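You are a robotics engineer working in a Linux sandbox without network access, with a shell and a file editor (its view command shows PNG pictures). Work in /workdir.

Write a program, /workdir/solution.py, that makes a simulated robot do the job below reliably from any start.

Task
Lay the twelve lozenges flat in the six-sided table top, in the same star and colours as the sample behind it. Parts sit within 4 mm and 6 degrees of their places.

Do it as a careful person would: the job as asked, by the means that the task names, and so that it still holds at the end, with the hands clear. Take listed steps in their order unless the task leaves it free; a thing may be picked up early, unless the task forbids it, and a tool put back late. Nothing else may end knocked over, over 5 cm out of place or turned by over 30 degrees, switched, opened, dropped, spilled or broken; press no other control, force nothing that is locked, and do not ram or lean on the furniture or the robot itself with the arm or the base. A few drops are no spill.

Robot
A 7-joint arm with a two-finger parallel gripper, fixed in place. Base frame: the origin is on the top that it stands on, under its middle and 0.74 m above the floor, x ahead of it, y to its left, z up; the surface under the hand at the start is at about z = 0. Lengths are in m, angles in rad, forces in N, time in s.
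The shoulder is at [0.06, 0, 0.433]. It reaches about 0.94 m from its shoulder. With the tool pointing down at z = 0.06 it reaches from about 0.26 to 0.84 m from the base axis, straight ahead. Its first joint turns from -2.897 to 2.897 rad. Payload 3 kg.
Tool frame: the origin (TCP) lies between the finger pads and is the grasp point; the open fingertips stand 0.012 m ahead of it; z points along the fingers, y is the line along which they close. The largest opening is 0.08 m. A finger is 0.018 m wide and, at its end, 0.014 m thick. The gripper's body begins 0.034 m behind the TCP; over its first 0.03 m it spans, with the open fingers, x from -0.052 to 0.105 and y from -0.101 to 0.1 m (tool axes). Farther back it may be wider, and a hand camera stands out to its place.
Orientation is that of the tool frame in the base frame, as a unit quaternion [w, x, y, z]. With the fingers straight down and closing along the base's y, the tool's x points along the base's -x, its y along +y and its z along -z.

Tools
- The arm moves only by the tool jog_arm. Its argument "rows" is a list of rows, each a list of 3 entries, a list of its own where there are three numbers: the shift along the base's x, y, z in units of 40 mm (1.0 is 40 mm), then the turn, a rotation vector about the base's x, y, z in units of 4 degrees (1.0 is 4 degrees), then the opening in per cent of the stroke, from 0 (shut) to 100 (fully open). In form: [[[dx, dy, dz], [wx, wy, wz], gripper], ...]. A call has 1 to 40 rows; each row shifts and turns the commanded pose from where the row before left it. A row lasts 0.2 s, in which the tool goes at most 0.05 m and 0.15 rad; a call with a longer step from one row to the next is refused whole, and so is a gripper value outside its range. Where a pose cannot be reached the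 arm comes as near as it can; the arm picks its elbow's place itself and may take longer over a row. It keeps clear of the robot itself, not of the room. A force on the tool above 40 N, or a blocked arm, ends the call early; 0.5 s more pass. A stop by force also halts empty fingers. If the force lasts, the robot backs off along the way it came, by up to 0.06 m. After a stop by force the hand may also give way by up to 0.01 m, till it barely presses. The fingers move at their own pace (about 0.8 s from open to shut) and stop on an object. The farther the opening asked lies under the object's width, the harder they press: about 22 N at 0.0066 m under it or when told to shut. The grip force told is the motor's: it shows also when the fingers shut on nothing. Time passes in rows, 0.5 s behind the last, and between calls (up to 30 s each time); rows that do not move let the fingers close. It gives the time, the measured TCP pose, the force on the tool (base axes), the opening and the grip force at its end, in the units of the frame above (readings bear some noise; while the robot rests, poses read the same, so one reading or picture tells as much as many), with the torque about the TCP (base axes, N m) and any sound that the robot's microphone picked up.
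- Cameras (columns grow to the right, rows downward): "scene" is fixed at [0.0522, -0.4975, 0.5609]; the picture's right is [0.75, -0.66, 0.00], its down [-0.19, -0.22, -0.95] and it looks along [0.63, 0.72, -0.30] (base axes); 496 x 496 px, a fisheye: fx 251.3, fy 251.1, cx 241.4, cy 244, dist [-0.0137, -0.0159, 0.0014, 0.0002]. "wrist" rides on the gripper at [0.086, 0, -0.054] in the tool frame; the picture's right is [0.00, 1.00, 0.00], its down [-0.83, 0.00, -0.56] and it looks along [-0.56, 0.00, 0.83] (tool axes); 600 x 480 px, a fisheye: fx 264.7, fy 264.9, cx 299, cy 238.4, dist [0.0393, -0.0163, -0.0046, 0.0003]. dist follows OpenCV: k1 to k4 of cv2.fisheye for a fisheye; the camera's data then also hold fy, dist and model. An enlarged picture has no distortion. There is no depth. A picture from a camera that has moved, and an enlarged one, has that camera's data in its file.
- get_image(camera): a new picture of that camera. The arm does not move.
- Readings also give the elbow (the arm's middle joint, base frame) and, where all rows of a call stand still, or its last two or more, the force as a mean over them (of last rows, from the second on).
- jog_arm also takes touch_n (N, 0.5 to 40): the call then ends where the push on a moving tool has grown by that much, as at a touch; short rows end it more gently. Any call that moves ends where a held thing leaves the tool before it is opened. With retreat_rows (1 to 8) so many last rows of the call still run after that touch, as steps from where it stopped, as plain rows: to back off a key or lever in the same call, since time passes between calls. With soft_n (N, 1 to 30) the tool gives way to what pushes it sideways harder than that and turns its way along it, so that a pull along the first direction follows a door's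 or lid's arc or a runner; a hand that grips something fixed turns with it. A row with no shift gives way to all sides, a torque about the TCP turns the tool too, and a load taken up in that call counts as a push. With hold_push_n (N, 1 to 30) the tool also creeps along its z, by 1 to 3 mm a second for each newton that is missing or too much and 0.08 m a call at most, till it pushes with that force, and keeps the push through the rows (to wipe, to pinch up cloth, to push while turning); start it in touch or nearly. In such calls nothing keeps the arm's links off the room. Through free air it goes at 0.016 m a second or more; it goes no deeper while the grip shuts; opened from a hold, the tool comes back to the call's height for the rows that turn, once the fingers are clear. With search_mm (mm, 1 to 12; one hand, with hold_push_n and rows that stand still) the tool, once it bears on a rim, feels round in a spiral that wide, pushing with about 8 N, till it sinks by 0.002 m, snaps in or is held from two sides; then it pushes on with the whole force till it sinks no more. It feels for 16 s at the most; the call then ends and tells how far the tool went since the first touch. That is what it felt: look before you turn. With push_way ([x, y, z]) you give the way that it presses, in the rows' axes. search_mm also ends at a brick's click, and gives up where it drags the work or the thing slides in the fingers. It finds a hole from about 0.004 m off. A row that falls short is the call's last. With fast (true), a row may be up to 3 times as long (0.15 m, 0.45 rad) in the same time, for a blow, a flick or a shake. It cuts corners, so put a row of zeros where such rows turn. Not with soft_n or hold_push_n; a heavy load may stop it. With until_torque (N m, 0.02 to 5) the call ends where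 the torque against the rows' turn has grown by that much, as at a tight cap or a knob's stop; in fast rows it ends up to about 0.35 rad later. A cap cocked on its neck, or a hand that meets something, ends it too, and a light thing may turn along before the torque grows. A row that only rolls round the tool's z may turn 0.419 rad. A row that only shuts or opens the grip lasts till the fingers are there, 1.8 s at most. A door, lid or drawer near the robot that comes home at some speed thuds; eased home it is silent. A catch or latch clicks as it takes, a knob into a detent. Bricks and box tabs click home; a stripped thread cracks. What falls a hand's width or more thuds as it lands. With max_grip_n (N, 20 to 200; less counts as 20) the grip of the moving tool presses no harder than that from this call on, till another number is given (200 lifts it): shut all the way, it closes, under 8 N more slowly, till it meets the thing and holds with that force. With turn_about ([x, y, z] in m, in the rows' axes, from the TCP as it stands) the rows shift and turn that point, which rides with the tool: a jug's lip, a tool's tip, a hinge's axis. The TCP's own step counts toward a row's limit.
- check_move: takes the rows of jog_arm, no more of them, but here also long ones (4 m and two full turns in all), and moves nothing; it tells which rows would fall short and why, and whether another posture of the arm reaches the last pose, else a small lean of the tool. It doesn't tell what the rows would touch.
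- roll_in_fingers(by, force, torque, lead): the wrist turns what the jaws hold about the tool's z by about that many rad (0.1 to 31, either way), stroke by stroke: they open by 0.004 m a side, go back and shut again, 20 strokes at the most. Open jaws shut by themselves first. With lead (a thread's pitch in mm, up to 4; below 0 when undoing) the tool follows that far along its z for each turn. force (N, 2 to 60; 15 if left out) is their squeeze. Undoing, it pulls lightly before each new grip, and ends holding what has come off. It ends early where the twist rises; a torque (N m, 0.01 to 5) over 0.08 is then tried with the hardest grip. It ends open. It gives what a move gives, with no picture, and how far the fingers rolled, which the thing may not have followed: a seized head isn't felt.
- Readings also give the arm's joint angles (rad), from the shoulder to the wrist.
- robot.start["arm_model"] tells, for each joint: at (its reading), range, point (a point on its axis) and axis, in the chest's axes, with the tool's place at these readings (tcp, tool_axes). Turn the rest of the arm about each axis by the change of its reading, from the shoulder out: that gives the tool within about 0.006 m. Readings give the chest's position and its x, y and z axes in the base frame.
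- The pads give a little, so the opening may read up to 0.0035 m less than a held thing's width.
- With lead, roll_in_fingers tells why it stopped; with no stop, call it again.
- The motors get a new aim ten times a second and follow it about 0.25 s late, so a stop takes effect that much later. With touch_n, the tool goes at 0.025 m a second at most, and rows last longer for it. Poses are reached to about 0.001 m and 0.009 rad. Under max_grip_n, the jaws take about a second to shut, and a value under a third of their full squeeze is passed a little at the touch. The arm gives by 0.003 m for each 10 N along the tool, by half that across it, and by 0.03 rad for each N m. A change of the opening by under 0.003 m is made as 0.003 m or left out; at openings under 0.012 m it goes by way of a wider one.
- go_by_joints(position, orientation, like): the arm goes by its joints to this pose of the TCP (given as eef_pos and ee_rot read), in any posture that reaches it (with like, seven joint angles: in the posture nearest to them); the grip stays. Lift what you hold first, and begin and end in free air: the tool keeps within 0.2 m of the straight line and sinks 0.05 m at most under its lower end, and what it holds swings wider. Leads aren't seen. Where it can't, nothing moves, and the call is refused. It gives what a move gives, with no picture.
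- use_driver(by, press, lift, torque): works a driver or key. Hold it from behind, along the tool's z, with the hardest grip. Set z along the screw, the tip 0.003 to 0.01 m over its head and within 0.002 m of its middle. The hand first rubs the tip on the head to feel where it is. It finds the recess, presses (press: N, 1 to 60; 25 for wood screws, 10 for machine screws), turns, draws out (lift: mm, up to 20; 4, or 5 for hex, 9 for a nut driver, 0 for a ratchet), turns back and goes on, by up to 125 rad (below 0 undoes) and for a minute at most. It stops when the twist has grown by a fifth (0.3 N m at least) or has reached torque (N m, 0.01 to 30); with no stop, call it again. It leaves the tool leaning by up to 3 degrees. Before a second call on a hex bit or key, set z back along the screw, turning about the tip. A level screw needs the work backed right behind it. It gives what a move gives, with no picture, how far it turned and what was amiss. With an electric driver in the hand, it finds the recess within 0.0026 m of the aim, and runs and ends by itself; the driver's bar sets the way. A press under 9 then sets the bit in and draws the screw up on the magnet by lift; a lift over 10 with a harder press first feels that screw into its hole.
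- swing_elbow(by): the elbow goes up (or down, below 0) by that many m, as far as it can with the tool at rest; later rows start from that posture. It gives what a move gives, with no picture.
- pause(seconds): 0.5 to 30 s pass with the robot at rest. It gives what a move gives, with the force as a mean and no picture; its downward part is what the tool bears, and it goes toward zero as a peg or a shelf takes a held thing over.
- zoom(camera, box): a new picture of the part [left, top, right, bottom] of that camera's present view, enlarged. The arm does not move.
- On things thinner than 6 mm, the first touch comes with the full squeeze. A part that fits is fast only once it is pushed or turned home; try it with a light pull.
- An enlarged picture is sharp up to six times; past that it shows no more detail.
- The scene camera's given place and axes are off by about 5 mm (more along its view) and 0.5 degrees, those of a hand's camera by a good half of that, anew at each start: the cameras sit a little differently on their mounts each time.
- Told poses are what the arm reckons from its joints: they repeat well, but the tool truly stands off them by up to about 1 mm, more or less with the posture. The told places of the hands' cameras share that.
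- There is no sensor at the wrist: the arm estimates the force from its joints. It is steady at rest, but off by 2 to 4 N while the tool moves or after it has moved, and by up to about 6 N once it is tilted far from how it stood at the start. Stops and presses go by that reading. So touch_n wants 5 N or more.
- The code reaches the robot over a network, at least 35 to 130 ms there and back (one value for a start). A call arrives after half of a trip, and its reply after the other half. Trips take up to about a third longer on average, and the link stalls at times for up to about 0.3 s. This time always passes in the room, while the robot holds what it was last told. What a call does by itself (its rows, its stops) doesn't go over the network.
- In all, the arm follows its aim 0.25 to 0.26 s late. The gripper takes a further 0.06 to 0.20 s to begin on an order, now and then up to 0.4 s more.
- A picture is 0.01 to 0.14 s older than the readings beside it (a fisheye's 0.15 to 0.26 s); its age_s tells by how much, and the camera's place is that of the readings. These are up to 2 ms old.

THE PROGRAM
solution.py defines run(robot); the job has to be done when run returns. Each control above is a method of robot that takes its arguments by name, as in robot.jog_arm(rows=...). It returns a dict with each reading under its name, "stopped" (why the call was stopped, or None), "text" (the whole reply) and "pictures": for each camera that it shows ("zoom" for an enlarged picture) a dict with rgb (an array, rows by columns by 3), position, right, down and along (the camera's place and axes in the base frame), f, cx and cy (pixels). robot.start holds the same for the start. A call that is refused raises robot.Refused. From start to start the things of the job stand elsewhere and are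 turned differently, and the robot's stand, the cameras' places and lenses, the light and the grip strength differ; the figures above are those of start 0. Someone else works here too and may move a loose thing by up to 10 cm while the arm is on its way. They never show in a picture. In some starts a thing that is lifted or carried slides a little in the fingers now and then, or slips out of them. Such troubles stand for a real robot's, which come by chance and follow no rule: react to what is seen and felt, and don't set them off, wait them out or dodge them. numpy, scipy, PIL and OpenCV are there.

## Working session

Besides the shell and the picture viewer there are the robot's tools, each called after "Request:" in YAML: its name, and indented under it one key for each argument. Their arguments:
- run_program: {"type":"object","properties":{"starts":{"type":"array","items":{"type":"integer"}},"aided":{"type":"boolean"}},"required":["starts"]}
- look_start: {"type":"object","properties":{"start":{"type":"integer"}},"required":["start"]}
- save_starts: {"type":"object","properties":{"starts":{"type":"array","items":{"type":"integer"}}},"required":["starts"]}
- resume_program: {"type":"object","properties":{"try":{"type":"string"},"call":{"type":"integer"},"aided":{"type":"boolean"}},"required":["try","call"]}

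Start 0 reads:
clock: 0.0
eef_pos: [0.4776, 0.0844, 0.2791]
ee_rot: [0.0, 0.001, 1.0, 0.0]
contact_force: [0.0, 0.0, 0.0]
torque: [0.0, 0.0, 0.0]
width: 0.08
finger_force: 0.0
joint angles: [0.15, -0.096, 0.049, 2.634, 0.009, 0.604, 0.194]
elbow: [0.1111, 0.0121, 0.7549]
chest position: [-0.0, 0.0001, 0.4331]
chest axes: [[1.0, 0.0002, 0.0], [-0.0002, 1.0, 0.0], [0.0, 0.0, 1.0]]
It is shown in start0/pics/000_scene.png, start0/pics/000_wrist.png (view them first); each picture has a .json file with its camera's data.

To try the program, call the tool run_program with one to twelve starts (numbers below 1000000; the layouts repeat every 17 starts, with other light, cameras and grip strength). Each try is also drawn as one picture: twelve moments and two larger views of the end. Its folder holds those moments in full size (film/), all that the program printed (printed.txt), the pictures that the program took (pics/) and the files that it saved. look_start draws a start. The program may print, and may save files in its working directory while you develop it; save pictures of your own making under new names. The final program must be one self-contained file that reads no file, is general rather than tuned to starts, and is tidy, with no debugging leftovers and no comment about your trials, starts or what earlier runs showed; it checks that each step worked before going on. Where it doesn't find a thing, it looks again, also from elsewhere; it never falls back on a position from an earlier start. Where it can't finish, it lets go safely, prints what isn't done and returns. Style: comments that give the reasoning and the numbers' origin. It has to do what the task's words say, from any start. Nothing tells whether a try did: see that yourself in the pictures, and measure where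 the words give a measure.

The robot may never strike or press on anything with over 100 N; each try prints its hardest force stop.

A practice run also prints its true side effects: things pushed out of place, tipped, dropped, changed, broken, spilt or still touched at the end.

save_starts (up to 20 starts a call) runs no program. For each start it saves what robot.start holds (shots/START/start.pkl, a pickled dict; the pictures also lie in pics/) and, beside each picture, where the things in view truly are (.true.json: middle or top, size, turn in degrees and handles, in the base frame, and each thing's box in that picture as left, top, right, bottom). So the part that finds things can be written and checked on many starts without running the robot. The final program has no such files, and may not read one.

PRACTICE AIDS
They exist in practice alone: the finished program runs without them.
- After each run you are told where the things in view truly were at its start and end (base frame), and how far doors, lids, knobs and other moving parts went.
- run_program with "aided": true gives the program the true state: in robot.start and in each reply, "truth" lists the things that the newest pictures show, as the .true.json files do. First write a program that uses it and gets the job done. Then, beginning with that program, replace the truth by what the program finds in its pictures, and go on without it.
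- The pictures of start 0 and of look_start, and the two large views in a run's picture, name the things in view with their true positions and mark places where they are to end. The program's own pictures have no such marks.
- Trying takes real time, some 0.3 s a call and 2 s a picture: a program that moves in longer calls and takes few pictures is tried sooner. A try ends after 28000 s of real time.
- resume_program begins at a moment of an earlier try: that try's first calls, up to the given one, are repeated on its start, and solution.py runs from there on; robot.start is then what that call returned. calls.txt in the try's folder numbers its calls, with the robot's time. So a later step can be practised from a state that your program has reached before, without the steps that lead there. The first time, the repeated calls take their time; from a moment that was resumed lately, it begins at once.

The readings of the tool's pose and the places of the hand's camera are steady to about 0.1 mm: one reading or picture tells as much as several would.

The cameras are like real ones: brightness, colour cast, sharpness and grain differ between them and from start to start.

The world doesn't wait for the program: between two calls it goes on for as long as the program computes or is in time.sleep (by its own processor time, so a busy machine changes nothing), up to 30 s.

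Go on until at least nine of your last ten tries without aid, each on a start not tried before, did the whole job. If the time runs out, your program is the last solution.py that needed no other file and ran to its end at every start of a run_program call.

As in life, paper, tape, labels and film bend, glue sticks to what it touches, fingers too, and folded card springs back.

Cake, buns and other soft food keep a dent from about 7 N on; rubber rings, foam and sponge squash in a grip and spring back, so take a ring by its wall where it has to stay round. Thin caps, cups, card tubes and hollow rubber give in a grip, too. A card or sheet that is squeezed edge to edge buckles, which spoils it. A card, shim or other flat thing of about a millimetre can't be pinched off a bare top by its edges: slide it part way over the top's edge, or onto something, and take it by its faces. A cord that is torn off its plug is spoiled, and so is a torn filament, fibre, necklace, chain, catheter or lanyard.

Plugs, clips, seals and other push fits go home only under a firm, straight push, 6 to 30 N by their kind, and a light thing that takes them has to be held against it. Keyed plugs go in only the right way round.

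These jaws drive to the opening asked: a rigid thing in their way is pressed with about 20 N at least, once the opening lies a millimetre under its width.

```bash
cd /workdir; ls -laR . | head -50; cat start0/pics/*.json; nproc; free -g; python3 -c "import cv2, scipy, numpy; print(cv2.__version__, scipy.__version__, numpy.__version__)"
```

```text
.:
total 16
drwxr-xr-x  4 agent agent 4096 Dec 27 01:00 .
drwxr-xr-x 22 root  root  4096 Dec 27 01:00 ..
drwxr-xr-x  2 agent agent 4096 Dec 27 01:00 pics
drwxr-xr-x  3 agent agent 4096 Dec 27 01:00 start0

./pics:
total 8
drwxr-xr-x 2 agent agent 4096 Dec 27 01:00 .
drwxr-xr-x 4 agent agent 4096 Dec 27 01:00 ..

./start0:
total 12
drwxr-xr-x 3 agent agent 4096 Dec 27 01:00 .
drwxr-xr-x 4 agent agent 4096 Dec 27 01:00 ..
drwxr-xr-x 2 agent agent 4096 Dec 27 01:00 pics

./start0/pics:
total 812
drwxr-xr-x 2 agent agent   4096 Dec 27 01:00 .
drwxr-xr-x 3 agent agent   4096 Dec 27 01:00 ..
-rw-r--r-- 1 agent agent    274 Jan  1  1970 000_scene.json
-rw-r--r-- 1 agent agent 409557 Jan  1  1970 000_scene.png
-rw-r--r-- 1 agent agent    273 Jan  1  1970 000_wrist.json
-rw-r--r-- 1 agent agent 403794 Jan  1  1970 000_wrist.png
{"position": [0.0522, -0.4975, 0.5609], "right": [0.7548, -0.656, 0.0], "down": [-0.1946, -0.2239, -0.955], "along": [0.6265, 0.7208, -0.2966], "f": 251.3, "cx": 241.4, "cy": 244.0, "fy": 251.1, "dist": [-0.0137, -0.0159, 0.0014, 0.0002], "model": "fisheye", "age_s": 0.186}{"position": [0.3905, 0.0853, 0.3343], "right": [0.0006, 1.0, 0.0001], "down": [0.8266, -0.0006, 0.5627], "along": [0.5627, -0.0003, -0.8266], "f": 264.7, "cx": 299.0, "cy": 238.4, "fy": 264.9, "dist": [0.0393, -0.0163, -0.0046, 0.0003], "model": "fisheye", "age_s": 0.199}2
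               total        used        free      shared  buff/cache   available
Mem:               3           0           3           0           0           3
Swap:              0           0           0
4.12.0 1.16.1 2.3.5
```

View /workdir/start0/pics/000_scene.png

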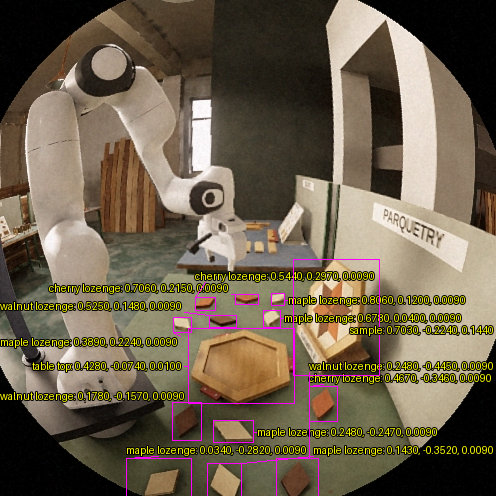

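View /workdir/start0/pics/000_wrist.png

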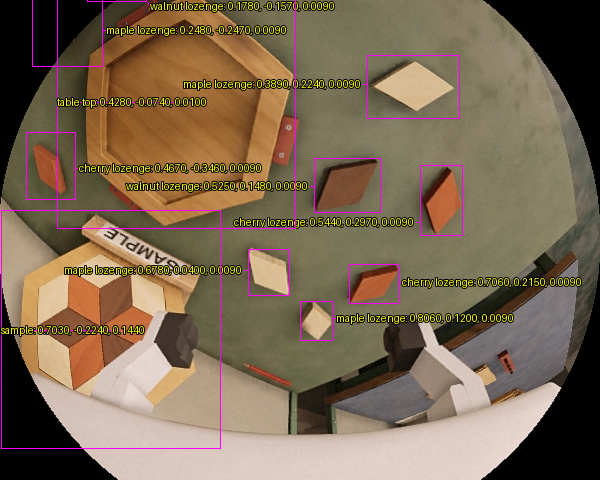

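Request:
save_starts:
  starts: [0,1,2,3,4,5,6,7,8,9,10,11,12,13,14,15,16]

```text
shots/0: start.pkl, pics/000_scene.true.json, pics/000_wrist.true.json
shots/1: start.pkl, pics/000_scene.true.json, pics/000_wrist.true.json
shots/2: start.pkl, pics/000_scene.true.json, pics/000_wrist.true.json
shots/3: start.pkl, pics/000_scene.true.json, pics/000_wrist.true.json
shots/4: start.pkl, pics/000_scene.true.json, pics/000_wrist.true.json
shots/5: start.pkl, pics/000_scene.true.json, pics/000_wrist.true.json
shots/6: start.pkl, pics/000_scene.true.json, pics/000_wrist.true.json
shots/7: start.pkl, pics/000_scene.true.json, pics/000_wrist.true.json
shots/8: start.pkl, pics/000_scene.true.json, pics/000_wrist.true.json
shots/9: start.pkl, pics/000_scene.true.json, pics/000_wrist.true.json
shots/10: start.pkl, pics/000_scene.true.json, pics/000_wrist.true.json
shots/11: start.pkl, pics/000_scene.true.json, pics/000_wrist.true.json
shots/12: start.pkl, pics/000_scene.true.json, pics/000_wrist.true.json
shots/13: start.pkl, pics/000_scene.true.json, pics/000_wrist.true.json
shots/14: start.pkl, pics/000_scene.true.json, pics/000_wrist.true.json
shots/15: start.pkl, pics/000_scene.true.json, pics/000_wrist.true.json
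shots/16: start.pkl, pics/000_scene.true.json, pics/000_wrist.true.json
```

```bash
cd /workdir; ls -R shots/0; cat shots/0/pics/000_scene.true.json; echo; cat shots/0/pics/000_wrist.true.json; python3 -c "
import pickle
d=pickle.load(open('shots/0/start.pkl','rb'))
for k,v in d.items():
    if k=='pictures':
        for c,p in v.items():
            print(c,{a:(b if a!='rgb' else b.shape) for a,b in p.items()})
    else: print(k,v)
"
```

```text
shots/0:
pics
start.pkl

shots/0/pics:
000_scene.json
000_scene.png
000_scene.true.json
000_wrist.json
000_wrist.png
000_wrist.true.json
{"time_s": 0.0, "things": [{"name": "maple lozenge", "centre": [0.389, 0.224, 0.009], "size": [0.106, 0.061, 0.017], "yaw": -82.0, "tilt": 0, "foot_top_z": [0.0, 0.017], "box": [173, 317, 191, 332]}, {"name": "maple lozenge", "centre": [0.248, -0.247, 0.009], "size": [0.106, 0.061, 0.017], "yaw": -69.0, "tilt": 0, "foot_top_z": [0.0, 0.017], "box": [213, 420, 253, 442]}, {"name": "maple lozenge", "centre": [0.806, 0.12, 0.009], "size": [0.106, 0.061, 0.017], "yaw": -172.0, "tilt": 0, "foot_top_z": [0.0, 0.017], "box": [271, 293, 284, 305]}, {"name": "maple lozenge", "centre": [0.034, -0.282, 0.009], "size": [0.106, 0.061, 0.017], "yaw": -166.0, "tilt": 0, "foot_top_z": [0.0, 0.017], "box": [126, 458, 191, 505]}, {"name": "maple lozenge", "centre": [0.678, 0.04, 0.009], "size": [0.106, 0.061, 0.017], "yaw": -147.0, "tilt": 0, "foot_top_z": [0.0, 0.017], "box": [263, 310, 280, 327]}, {"name": "maple lozenge", "centre": [0.143, -0.352, 0.009], "size": [0.106, 0.061, 0.017], "yaw": 64.0, "tilt": 0, "foot_top_z": [0.0, 0.017], "box": [207, 463, 241, 503]}, {"name": "walnut lozenge", "centre": [0.525, 0.148, 0.009], "size": [0.106, 0.061, 0.017], "yaw": -47.0, "tilt": 0, "foot_top_z": [0.0, 0.017],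 "box": [209, 315, 236, 327]}, {"name": "cherry lozenge", "centre": [0.467, -0.346, 0.009], "size": [0.106, 0.061, 0.017], "yaw": -155.0, "tilt": 0, "foot_top_z": [0.0, 0.017], "box": [309, 386, 337, 421]}, {"name": "walnut lozenge", "centre": [0.178, -0.157, 0.009], "size": [0.106, 0.061, 0.017], "yaw": -141.0, "tilt": 0, "foot_top_z": [0.0, 0.017], "box": [172, 402, 201, 440]}, {"name": "cherry lozenge", "centre": [0.706, 0.215, 0.009], "size": [0.106, 0.061, 0.017], "yaw": -44.0, "tilt": 0, "foot_top_z": [0.0, 0.017], "box": [235, 294, 258, 304]}, {"name": "walnut lozenge", "centre": [0.248, -0.445, 0.009], "size": [0.106, 0.061, 0.017], "yaw": -143.0, "tilt": 0, "foot_top_z": [0.0, 0.017], "box": [276, 458, 318, 503]}, {"name": "cherry lozenge", "centre": [0.544, 0.297, 0.009], "size": [0.106, 0.061, 0.017], "yaw": -178.0, "tilt": 0, "foot_top_z": [0.0, 0.017], "box": [195, 297, 215, 310]}, {"name": "table top", "centre": [0.428, -0.074, 0.01], "size": [0.32, 0.277, 0.02], "yaw": -135.0, "tilt": 0, "foot_top_z": [0.0, 0.02], "box": [188, 328, 294, 403]}, {"name": "sample", "centre": [0.703, -0.224, 0.144], "size": [0.32, 0.185, 0.288], "yaw": -122.0, "tilt": 0, "foot_top_z": [0.0, 0.288], "box": [293, 259, 379, 375]}]}
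{"time_s": 0.0, "things": [{"name": "maple lozenge", "centre": [0.389, 0.224, 0.009], "size": [0.106, 0.061, 0.017], "yaw": -82.0, "tilt": 0, "foot_top_z": [0.0, 0.017], "box": [367, 55, 459, 118]}, {"name": "maple lozenge", "centre": [0.248, -0.247, 0.009], "size": [0.106, 0.061, 0.017], "yaw": -69.0, "tilt": 0, "foot_top_z": [0.0, 0.017], "box": [32, -11, 102, 66]}, {"name": "maple lozenge", "centre": [0.806, 0.12, 0.009], "size": [0.106, 0.061, 0.017], "yaw": -172.0, "tilt": 0, "foot_top_z": [0.0, 0.017], "box": [300, 301, 332, 340]}, {"name": "maple lozenge", "centre": [0.034, -0.282, 0.009], "size": [0.106, 0.061, 0.017], "yaw": -166.0, "tilt": 0, "foot_top_z": [0.0, 0.017]}, {"name": "maple lozenge", "centre": [0.678, 0.04, 0.009], "size": [0.106, 0.061, 0.017], "yaw": -147.0, "tilt": 0, "foot_top_z": [0.0, 0.017], "box": [248, 249, 289, 295]}, {"name": "maple lozenge", "centre": [0.143, -0.352, 0.009], "size": [0.106, 0.061, 0.017], "yaw": 64.0, "tilt": 0, "foot_top_z": [0.0, 0.017]}, {"name": "walnut lozenge", "centre": [0.525, 0.148, 0.009], "size": [0.106, 0.061, 0.017], "yaw": -47.0, "tilt": 0, "foot_top_z": [0.0, 0.017], "box": [314, 158, 380, 212]}, {"name": "cherry lozenge", "centre": [0.467, -0.346, 0.009], "size": [0.106, 0.061, 0.017], "yaw": -155.0, "tilt": 0, "foot_top_z": [0.0, 0.017], "box": [26, 132, 75, 199]}, {"name": "walnut lozenge", "centre": [0.178, -0.157, 0.009], "size": [0.106, 0.061, 0.017], "yaw": -141.0, "tilt": 0, "foot_top_z": [0.0, 0.017], "box": [87, -39, 146, 1]}, {"name": "cherry lozenge", "centre": [0.706, 0.215, 0.009], "size": [0.106, 0.061, 0.017], "yaw": -44.0, "tilt": 0, "foot_top_z": [0.0, 0.017], "box": [349, 264, 398, 303]}, {"name": "walnut lozenge", "centre": [0.248, -0.445, 0.009], "size": [0.106, 0.061, 0.017], "yaw":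 -143.0, "tilt": 0, "foot_top_z": [0.0, 0.017]}, {"name": "cherry lozenge", "centre": [0.544, 0.297, 0.009], "size": [0.106, 0.061, 0.017], "yaw": -178.0, "tilt": 0, "foot_top_z": [0.0, 0.017], "box": [420, 165, 462, 235]}, {"name": "table top", "centre": [0.428, -0.074, 0.01], "size": [0.32, 0.277, 0.02], "yaw": -135.0, "tilt": 0, "foot_top_z": [0.0, 0.02], "box": [57, -19, 295, 228]}, {"name": "sample", "centre": [0.703, -0.224, 0.144], "size": [0.32, 0.185, 0.288], "yaw": -122.0, "tilt": 0, "foot_top_z": [0.0, 0.288], "box": [1, 210, 220, 448]}]}stopped None
text clock: 0.0
eef_pos: [0.4776, 0.0844, 0.2791]
ee_rot: [0.0, 0.001, 1.0, 0.0]
contact_force: [0.0, 0.0, 0.0]
torque: [0.0, 0.0, 0.0]
width: 0.08
finger_force: 0.0
joint angles: [0.15, -0.096, 0.049, 2.634, 0.009, 0.604, 0.194]
elbow: [0.1111, 0.0121, 0.7549]
chest position: [-0.0, 0.0001, 0.4331]
chest axes: [[1.0, 0.0002, 0.0], [-0.0002, 1.0, 0.0], [0.0, 0.0, 1.0]]
clock 0.0
eef_pos [0.4776, 0.0844, 0.2791]
ee_rot [0.0, 0.001, 1.0, 0.0]
contact_force [0.0, 0.0, 0.0]
torque [0.0, 0.0, 0.0]
width 0.08
finger_force 0.0
joint angles [0.15, -0.096, 0.049, 2.634, 0.009, 0.604, 0.194]
elbow [0.1111, 0.0121, 0.7549]
chest position [-0.0, 0.0001, 0.4331]
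chest axes [[1.0, 0.0002, 0.0], [-0.0002, 1.0, 0.0], [0.0, 0.0, 1.0]]
scene {'position': array([ 0.0522, -0.4975,  0.5609]), 'right': array([ 0.7548, -0.656 ,  0.    ]), 'down': array([-0.1946, -0.2239, -0.955 ]), 'along': array([ 0.6265,  0.7208, -0.2966]), 'f': 251.3, 'cx': 241.4, 'cy': 244.0, 'fy': 251.1, 'dist': array([-0.0137, -0.0159,  0.0014,  0.0002]), 'model': 'fisheye', 'age_s': 0.186, 'rgb': (496, 496, 3)}
wrist {'position': array([0.3905, 0.0853, 0.3343]), 'right': array([6.e-04, 1.e+00, 1.e-04]), 'down': array([ 8.266e-01, -6.000e-04,  5.627e-01]), 'along': array([ 5.627e-01, -3.000e-04, -8.266e-01]), 'f': 264.7, 'cx': 299.0, 'cy': 238.4, 'fy': 264.9, 'dist': array([ 0.0393, -0.0163, -0.0046,  0.0003]), 'model': 'fisheye', 'age_s': 0.199, 'rgb': (480, 600, 3)}
arm_model {'at': [0.15045, -0.09547, 0.04939, 2.633, 0.00873, 0.60406, 0.19443], 'range': [[-2.86234, 2.86234], [-1.72788, 1.72788], [-2.86234, 2.86234], [0.10472, 3.03687], [-2.86234, 2.86234], [-0.57596, 3.12414], [-3.64774, 2.07694]], 'point': [[0.06, 0.0, 0.0], [0.06, 0.0, 0.0], [0.0302, -0.0045, 0.3146], [0.1107, 0.0118, 0.3224], [0.3913, 0.0673, 0.0532], [0.3913, 0.0673, 0.0532], [0.4776, 0.0842, -0.0538]], 'axis': [[0.0, 0.0, 1.0], [-0.1499, 0.9887, 0.0], [-0.0942, -0.0143, 0.9955], [-0.1984, 0.9801, -0.0047], [0.5574, 0.1089, -0.8231], [-0.1914, 0.9815, 0.0002], [-0.0002, 0.0002, -1.0]], 'slides': [False, False, False, False, False, False, False], 'tcp': [0.4776, 0.0842, -0.1538], 'tool_axes': [[-1.0, 0.0018, 0.0002], [0.0018, 1.0, 0.0002], [-0.0002, 0.0002, -1.0]]}
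```

```bash
cd /workdir; python3 -c "
import pickle, json, numpy as np, cv2
ims=[];ims2=[]
for s in range(17):
    d=pickle.load(open(f'shots/{s}/start.pkl','rb'))
    t=json.load(open(f'shots/{s}/pics/000_scene.true.json'))['things']
    print('--',s,d['eef_pos'],d['ee_rot'],d['chest position'],d['pictures']['scene']['position'],d['pictures']['scene']['along'], d['pictures']['wrist']['f'],d['pictures']['wrist']['rgb'].shape)
    for x in t:
        if 'lozenge' not in x['name']: print('   ',x['name'],x['centre'],x['size'],x['yaw'])
    L=[x for x in t if 'lozenge' in x['name']]
    print('   ',L[0]['size'],len(L),[ (x['name'][0],*x['centre'][:2], round(float(np.hypot(*x['centre'][:2])),2)) for x in L])
    ims.append(d['pictures']['scene']['rgb']); ims2.append(d['pictures']['wrist']['rgb'])
def mont(ims,n,name):
    h=max(i.shape[0] for i in ims); w=max(i.shape[1] for i in ims)
    r=(len(ims)+n-1)//n
    M=np.zeros((r*h,n*w,3),np.uint8)
    for k,i in enumerate(ims):
        M[k//n*h:k//n*h+i.shape[0],k%n*w:k%n*w+i.shape[1]]=i
    cv2.imwrite(name,M[...,::-1])
import os; os.makedirs('/tmp/v',exist_ok=True)
mont(ims[:9],3,'/tmp/v/s1.png');mont(ims[9:],3,'/tmp/v/s2.png');mont(ims2[:9],3,'/tmp/v/w1.png');mont(ims2[9:],3,'/tmp/v/w2.png')
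"
```

```text
-- 0 [0.4776, 0.0844, 0.2791] [0.0, 0.001, 1.0, 0.0] [-0.0, 0.0001, 0.4331] [ 0.0522 -0.4975  0.5609] [ 0.6265  0.7208 -0.2966] 264.7 (480, 600, 3)
    table top [0.428, -0.074, 0.01] [0.32, 0.277, 0.02] -135.0
    sample [0.703, -0.224, 0.144] [0.32, 0.185, 0.288] -122.0
    [0.106, 0.061, 0.017] 12 [('m', 0.389, 0.224, 0.45), ('m', 0.248, -0.247, 0.35), ('m', 0.806, 0.12, 0.81), ('m', 0.034, -0.282, 0.28), ('m', 0.678, 0.04, 0.68), ('m', 0.143, -0.352, 0.38), ('w', 0.525, 0.148, 0.55), ('c', 0.467, -0.346, 0.58), ('w', 0.178, -0.157, 0.24), ('c', 0.706, 0.215, 0.74), ('w', 0.248, -0.445, 0.51), ('c', 0.544, 0.297, 0.62)]
-- 1 [0.1076, 0.4864, 0.3007] [0.0, 0.001, 1.0, 0.0] [0.0001, 0.0, 0.4331] [ 0.4013 -0.4991  0.7189] [ 0.3798  0.2697 -0.8849] 264.7 (480, 600, 3)
    [0.106, 0.061, 0.017] 12 [('m', 0.242, 0.345, 0.42), ('m', 0.35, -0.15, 0.38), ('m', 0.589, 0.404, 0.71), ('m', 0.244, -0.334, 0.41), ('m', 0.468, 0.379, 0.6), ('m', 0.35, -0.285, 0.45), ('w', 0.35, 0.35, 0.49), ('c', 0.456, -0.165, 0.48), ('w', 0.22, -0.186, 0.29), ('c', 0.359, 0.514, 0.63), ('w', 0.56, -0.193, 0.59), ('c', 0.115, 0.382, 0.4)]
-- 2 [0.3279, 0.3578, 0.2576] [0.0, 0.0, 1.0, 0.0] [0.0001, -0.0, 0.433] [ 0.4016 -0.4978  0.5599] [ 0.4677  0.6331 -0.6167] 264.7 (480, 600, 3)
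    table top [0.355, 0.25, 0.01] [0.32, 0.277, 0.02] -90.0
    sample [0.633, 0.342, 0.144] [0.32, 0.185, 0.288] -96.0
    [0.106, 0.061, 0.017] 12 [('m', 0.143, 0.381, 0.41), ('m', 0.35, 0.0, 0.35), ('m', 0.519, 0.663, 0.84), ('m', 0.218, -0.172, 0.28), ('m', 0.457, 0.512, 0.69), ('m', 0.346, -0.108, 0.36), ('w', 0.316, 0.508, 0.6), ('c', 0.455, -0.012, 0.46), ('w', 0.204, -0.001, 0.2), ('c', 0.387, 0.672, 0.78), ('w', 0.557, -0.032, 0.56), ('c', 0.129, 0.55, 0.56)]
-- 3 [0.1987, 0.5046, 0.3337] [0.001, -0.001, 1.0, 0.0] [-0.0001, -0.0002, 0.4329] [0.4012 0.6474 0.56  ] [ 0.3505 -0.7429 -0.5703] 264.7 (480, 600, 3)
    [0.106, 0.061, 0.017] 12 [('m', 0.156, 0.297, 0.34), ('m', 0.35, -0.2, 0.4), ('m', 0.507, 0.44, 0.67), ('m', 0.159, -0.342, 0.38), ('m', 0.462, 0.291, 0.55), ('m', 0.334, -0.341, 0.48), ('w', 0.33, 0.302, 0.45), ('c', 0.46, -0.218, 0.51), ('w', 0.203, -0.2, 0.28), ('c', 0.385, 0.469, 0.61), ('w', 0.552, -0.209, 0.59), ('c', 0.183, 0.446, 0.48)]
-- 4 [0.5051, 0.2344, 0.3193] [-0.002, 0.003, 1.0, -0.001] [-0.0001, 0.0002, 0.4331] [ 0.2186 -0.6475  0.7199] [-0.369   0.7061 -0.6044] 264.7 (480, 600, 3)
    sample [0.627, -0.011, 0.144] [0.32, 0.185, 0.288] -88.0
    table top [0.355, 0.05, 0.01] [0.32, 0.277, 0.02] -90.0
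    [0.106, 0.061, 0.017] 12 [('m', 0.223, 0.296, 0.37), ('m', 0.35, -0.2, 0.4), ('m', 0.587, 0.367, 0.69), ('m', 0.131, -0.326, 0.35), ('m', 0.472, 0.296, 0.56), ('m', 0.284, -0.331, 0.44), ('w', 0.344, 0.317, 0.47), ('c', 0.483, -0.188, 0.52), ('w', 0.225, -0.188, 0.29), ('c', 0.381, 0.48, 0.61), ('w', 0.427, -0.387, 0.58), ('c', 0.245, 0.46, 0.52)]
-- 5 [0.4513, -0.1781, 0.3446] [0.0, 0.0, 1.0, 0.0] [-0.0001, 0.0001, 0.4332] [ 0.0523 -0.4976  0.7208] [ 0.6465  0.6725 -0.3603] 264.7 (480, 600, 3)
    sample [0.665, -0.101, 0.144] [0.32, 0.185, 0.288] -97.0
    table top [0.355, -0.05, 0.01] [0.32, 0.277, 0.02] -90.0
    [0.106, 0.061, 0.017] 12 [('m', 0.215, 0.195, 0.29), ('m', 0.35, -0.281, 0.45), ('m', 0.524, 0.355, 0.63), ('m', 0.138, -0.424, 0.45), ('m', 0.492, 0.213, 0.54), ('m', 0.338, -0.454, 0.57), ('w', 0.38, 0.204, 0.43), ('c', 0.454, -0.312, 0.55), ('w', 0.214, -0.286, 0.36), ('c', 0.385, 0.352, 0.52), ('w', 0.569, -0.39, 0.69), ('c', 0.172, 0.355, 0.39)]
-- 6 [0.4956, 0.0448, 0.2794] [0.0, 0.0, 1.0, 0.0] [0.0001, -0.0, 0.433] [ 0.2213 -0.498   0.7196] [ 0.3859  0.5883 -0.7106] 264.7 (480, 600, 3)
    sample [0.631, 0.058, 0.144] [0.32, 0.185, 0.288] -94.0
    table top [0.355, 0.05, 0.01] [0.32, 0.277, 0.02] -90.0
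    [0.106, 0.061, 0.017] 12 [('m', 0.209, 0.293, 0.36), ('m', 0.35, -0.2, 0.4), ('m', 0.591, 0.406, 0.72), ('m', 0.146, -0.319, 0.35), ('m', 0.463, 0.295, 0.55), ('m', 0.273, -0.34, 0.44), ('w', 0.35, 0.3, 0.46), ('c', 0.469, -0.238, 0.53), ('w', 0.143, -0.172, 0.22), ('c', 0.397, 0.442, 0.59), ('w', 0.573, -0.341, 0.67), ('c', 0.155, 0.448, 0.47)]
-- 7 [0.4858, -0.0447, 0.3176] [0.0, 0.0, 1.0, 0.0] [-0.0, 0.0, 0.4328] [0.4005 0.6484 0.5589] [ 0.135  -0.4412 -0.8872] 264.7 (480, 600, 3)
    sample [0.644, 0.061, 0.144] [0.32, 0.185, 0.288] -91.0
    table top [0.355, 0.0, 0.01] [0.32, 0.277, 0.02] -90.0
    [0.106, 0.061, 0.017] 12 [('m', 0.23, 0.239, 0.33), ('m', 0.35, -0.25, 0.43), ('m', 0.522, 0.415, 0.67), ('m', 0.172, -0.397, 0.43), ('m', 0.46, 0.251, 0.52), ('m', 0.326, -0.409, 0.52), ('w', 0.35, 0.25, 0.43), ('c', 0.462, -0.236, 0.52), ('w', 0.202, -0.241, 0.31), ('c', 0.369, 0.433, 0.57), ('w', 0.551, -0.249, 0.6), ('c', 0.145, 0.396, 0.42)]
-- 8 [0.5125, 0.2253, 0.3359] [0.0, 0.0, 1.0, 0.0] [-0.0002, -0.0001, 0.4331] [ 0.3981 -0.4988  0.5593] [-0.5375  0.3401 -0.7716] 264.7 (480, 600, 3)
    sample [0.629, 0.035, 0.144] [0.32, 0.185, 0.288] -99.0
    table top [0.355, 0.1, 0.01] [0.32, 0.277, 0.02] -90.0
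    [0.106, 0.061, 0.017] 12 [('m', 0.241, 0.349, 0.42), ('m', 0.351, -0.148, 0.38), ('m', 0.584, 0.475, 0.75), ('m', 0.208, -0.318, 0.38), ('m', 0.508, 0.342, 0.61), ('m', 0.344, -0.256, 0.43), ('w', 0.358, 0.349, 0.5), ('c', 0.455, -0.17, 0.49), ('w', 0.191, -0.163, 0.25), ('c', 0.403, 0.507, 0.65), ('w', 0.449, -0.313, 0.55), ('c', 0.239, 0.492, 0.55)]
-- 9 [0.238, 0.3345, 0.2842] [0.0, 0.0, 1.0, 0.0] [-0.0001, -0.0001, 0.4331] [ 0.2211 -0.4991  0.5587] [ 0.3062  0.2341 -0.9227] 264.7 (480, 600, 3)
    [0.106, 0.061, 0.017] 12 [('m', 0.213, 0.195, 0.29), ('m', 0.344, -0.287, 0.45), ('m', 0.494, 0.365, 0.61), ('m', 0.125, -0.431, 0.45), ('m', 0.49, 0.201, 0.53), ('m', 0.3, -0.445, 0.54), ('w', 0.375, 0.182, 0.42), ('c', 0.496, -0.26, 0.56), ('w', 0.129, -0.219, 0.25), ('c', 0.365, 0.381, 0.53), ('w', 0.457, -0.405, 0.61), ('c', 0.199, 0.346, 0.4)]
-- 10 [0.2676, 0.3817, 0.2846] [0.0, 0.0, 1.0, 0.0] [0.0, -0.0, 0.433] [ 0.4006 -0.4975  0.7196] [ 0.1788  0.6926 -0.6989] 264.7 (480, 600, 3)
    table top [0.355, 0.15, 0.01] [0.32, 0.277, 0.02] -90.0
    [0.106, 0.061, 0.017] 12 [('m', 0.184, 0.396, 0.44), ('m', 0.35, -0.1, 0.36), ('m', 0.52, 0.566, 0.77), ('m', 0.215, -0.26, 0.34), ('m', 0.569, 0.338, 0.66), ('m', 0.326, -0.257, 0.42), ('w', 0.341, 0.389, 0.52), ('c', 0.481, -0.091, 0.49), ('w', 0.193, -0.102, 0.22), ('c', 0.348, 0.497, 0.61), ('w', 0.562, -0.236, 0.61), ('c', 0.183, 0.525, 0.56)]
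-- 11 [0.515, 0.2197, 0.3006] [0.0, 0.001, 1.0, 0.0] [-0.0001, -0.0, 0.4331] [0.222  0.6493 0.7192] [ 0.5626 -0.2073 -0.8003] 264.7 (480, 600, 3)
    sample [0.657, 0.207, 0.144] [0.32, 0.185, 0.288] -89.0
    table top [0.355, 0.1, 0.01] [0.32, 0.277, 0.02] -90.0
    [0.106, 0.061, 0.017] 12 [('m', 0.229, 0.346, 0.41), ('m', 0.35, -0.15, 0.38), ('m', 0.558, 0.489, 0.74), ('m', 0.198, -0.306, 0.36), ('m', 0.463, 0.343, 0.58), ('m', 0.327, -0.302, 0.45), ('w', 0.353, 0.35, 0.5), ('c', 0.457, -0.183, 0.49), ('w', 0.196, -0.149, 0.25), ('c', 0.367, 0.48, 0.6), ('w', 0.553, -0.213, 0.59), ('c', 0.116, 0.423, 0.44)]
-- 12 [0.468, -0.1275, 0.3325] [0.0, 0.0, 1.0, 0.0] [-0.0, 0.0, 0.433] [0.3988 0.4994 0.5587] [-0.3305 -0.1619 -0.9298] 264.7 (480, 600, 3)
    sample [0.665, -0.062, 0.144] [0.32, 0.185, 0.288] -99.0
    table top [0.355, 0.05, 0.01] [0.32, 0.277, 0.02] -90.0
    [0.106, 0.061, 0.017] 12 [('m', 0.164, 0.3, 0.34), ('m', 0.351, -0.193, 0.4), ('m', 0.451, 0.471, 0.65), ('m', 0.132, -0.325, 0.35), ('m', 0.554, 0.25, 0.61), ('m', 0.307, -0.322, 0.44), ('w', 0.405, 0.327, 0.52), ('c', 0.483, -0.204, 0.52), ('w', 0.191, -0.187, 0.27), ('c', 0.35, 0.449, 0.57), ('w', 0.443, -0.368, 0.58), ('c', 0.151, 0.433, 0.46)]
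-- 13 [0.1759, 0.4219, 0.2865] [0.0, 0.0, 1.0, 0.0] [0.0, -0.0, 0.4329] [ 0.3992 -0.6467  0.561 ] [-0.2315  0.9303 -0.2846] 264.7 (480, 600, 3)
    [0.106, 0.061, 0.017] 12 [('m', 0.235, 0.29, 0.37), ('m', 0.346, -0.187, 0.39), ('m', 0.539, 0.432, 0.69), ('m', 0.132, -0.298, 0.33), ('m', 0.493, 0.286, 0.57), ('m', 0.267, -0.361, 0.45), ('w', 0.352, 0.295, 0.46), ('c', 0.472, -0.198, 0.51), ('w', 0.227, -0.189, 0.3), ('c', 0.385, 0.459, 0.6), ('w', 0.415, -0.376, 0.56), ('c', 0.275, 0.451, 0.53)]
-- 14 [0.316, 0.2918, 0.2839] [0.0, 0.0, 1.0, -0.001] [-0.0002, 0.0001, 0.4329] [ 0.4022 -0.6481  0.72  ] [ 0.6252  0.5335 -0.5696] 264.7 (480, 600, 3)
    sample [0.446, 0.45, 0.144] [0.32, 0.185, 0.288] -51.0
    table top [0.286, 0.216, 0.01] [0.32, 0.277, 0.02] -45.0
    [0.106, 0.061, 0.017] 11 [('m', 0.038, 0.306, 0.31), ('m', 0.46, 0.036, 0.46), ('m', 0.083, 0.578, 0.58), ('m', 0.436, -0.188, 0.47), ('m', 0.188, 0.469, 0.51), ('m', 0.58, -0.09, 0.59), ('w', 0.106, 0.389, 0.4), ('c', 0.58, 0.199, 0.61), ('w', 0.365, -0.069, 0.37), ('c', 0.01, 0.484, 0.48), ('w', 0.677, 0.023, 0.68)]
-- 15 [0.4817, 0.0515, 0.272] [-0.001, 0.002, 1.0, 0.0] [-0.0, 0.0001, 0.4331] [ 0.2223 -0.6473  0.5616] [ 0.6542  0.7447 -0.1321] 264.7 (480, 600, 3)
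    sample [0.619, 0.019, 0.144] [0.32, 0.185, 0.288] -89.0
    table top [0.355, 0.05, 0.01] [0.32, 0.277, 0.02] -90.0
    [0.106, 0.061, 0.017] 12 [('m', 0.241, 0.297, 0.38), ('m', 0.349, -0.181, 0.39), ('m', 0.519, 0.436, 0.68), ('m', 0.209, -0.341, 0.4), ('m', 0.49, 0.296, 0.57), ('m', 0.34, -0.323, 0.47), ('w', 0.365, 0.289, 0.47), ('c', 0.456, -0.197, 0.5), ('w', 0.212, -0.187, 0.28), ('c', 0.372, 0.472, 0.6), ('w', 0.55, -0.276, 0.62), ('c', 0.173, 0.433, 0.47)]
-- 16 [0.3868, 0.2928, 0.2575] [0.0, 0.0, 1.0, 0.0] [-0.0001, 0.0001, 0.433] [0.0519 0.4988 0.5593] [ 0.5345 -0.3374 -0.7749] 264.7 (480, 600, 3)
    table top [0.355, 0.15, 0.01] [0.32, 0.277, 0.02] -90.0
    sample [0.664, 0.061, 0.144] [0.32, 0.185, 0.288] -94.0
    [0.106, 0.061, 0.017] 12 [('m', 0.141, 0.319, 0.35), ('m', 0.345, -0.09, 0.36), ('m', 0.467, 0.568, 0.74), ('m', 0.219, -0.239, 0.32), ('m', 0.505, 0.39, 0.64), ('m', 0.32, -0.257, 0.41), ('w', 0.343, 0.384, 0.51), ('c', 0.443, -0.12, 0.46), ('w', 0.21, -0.111, 0.24), ('c', 0.348, 0.546, 0.65), ('w', 0.457, -0.259, 0.53), ('c', 0.196, 0.564, 0.6)]
```

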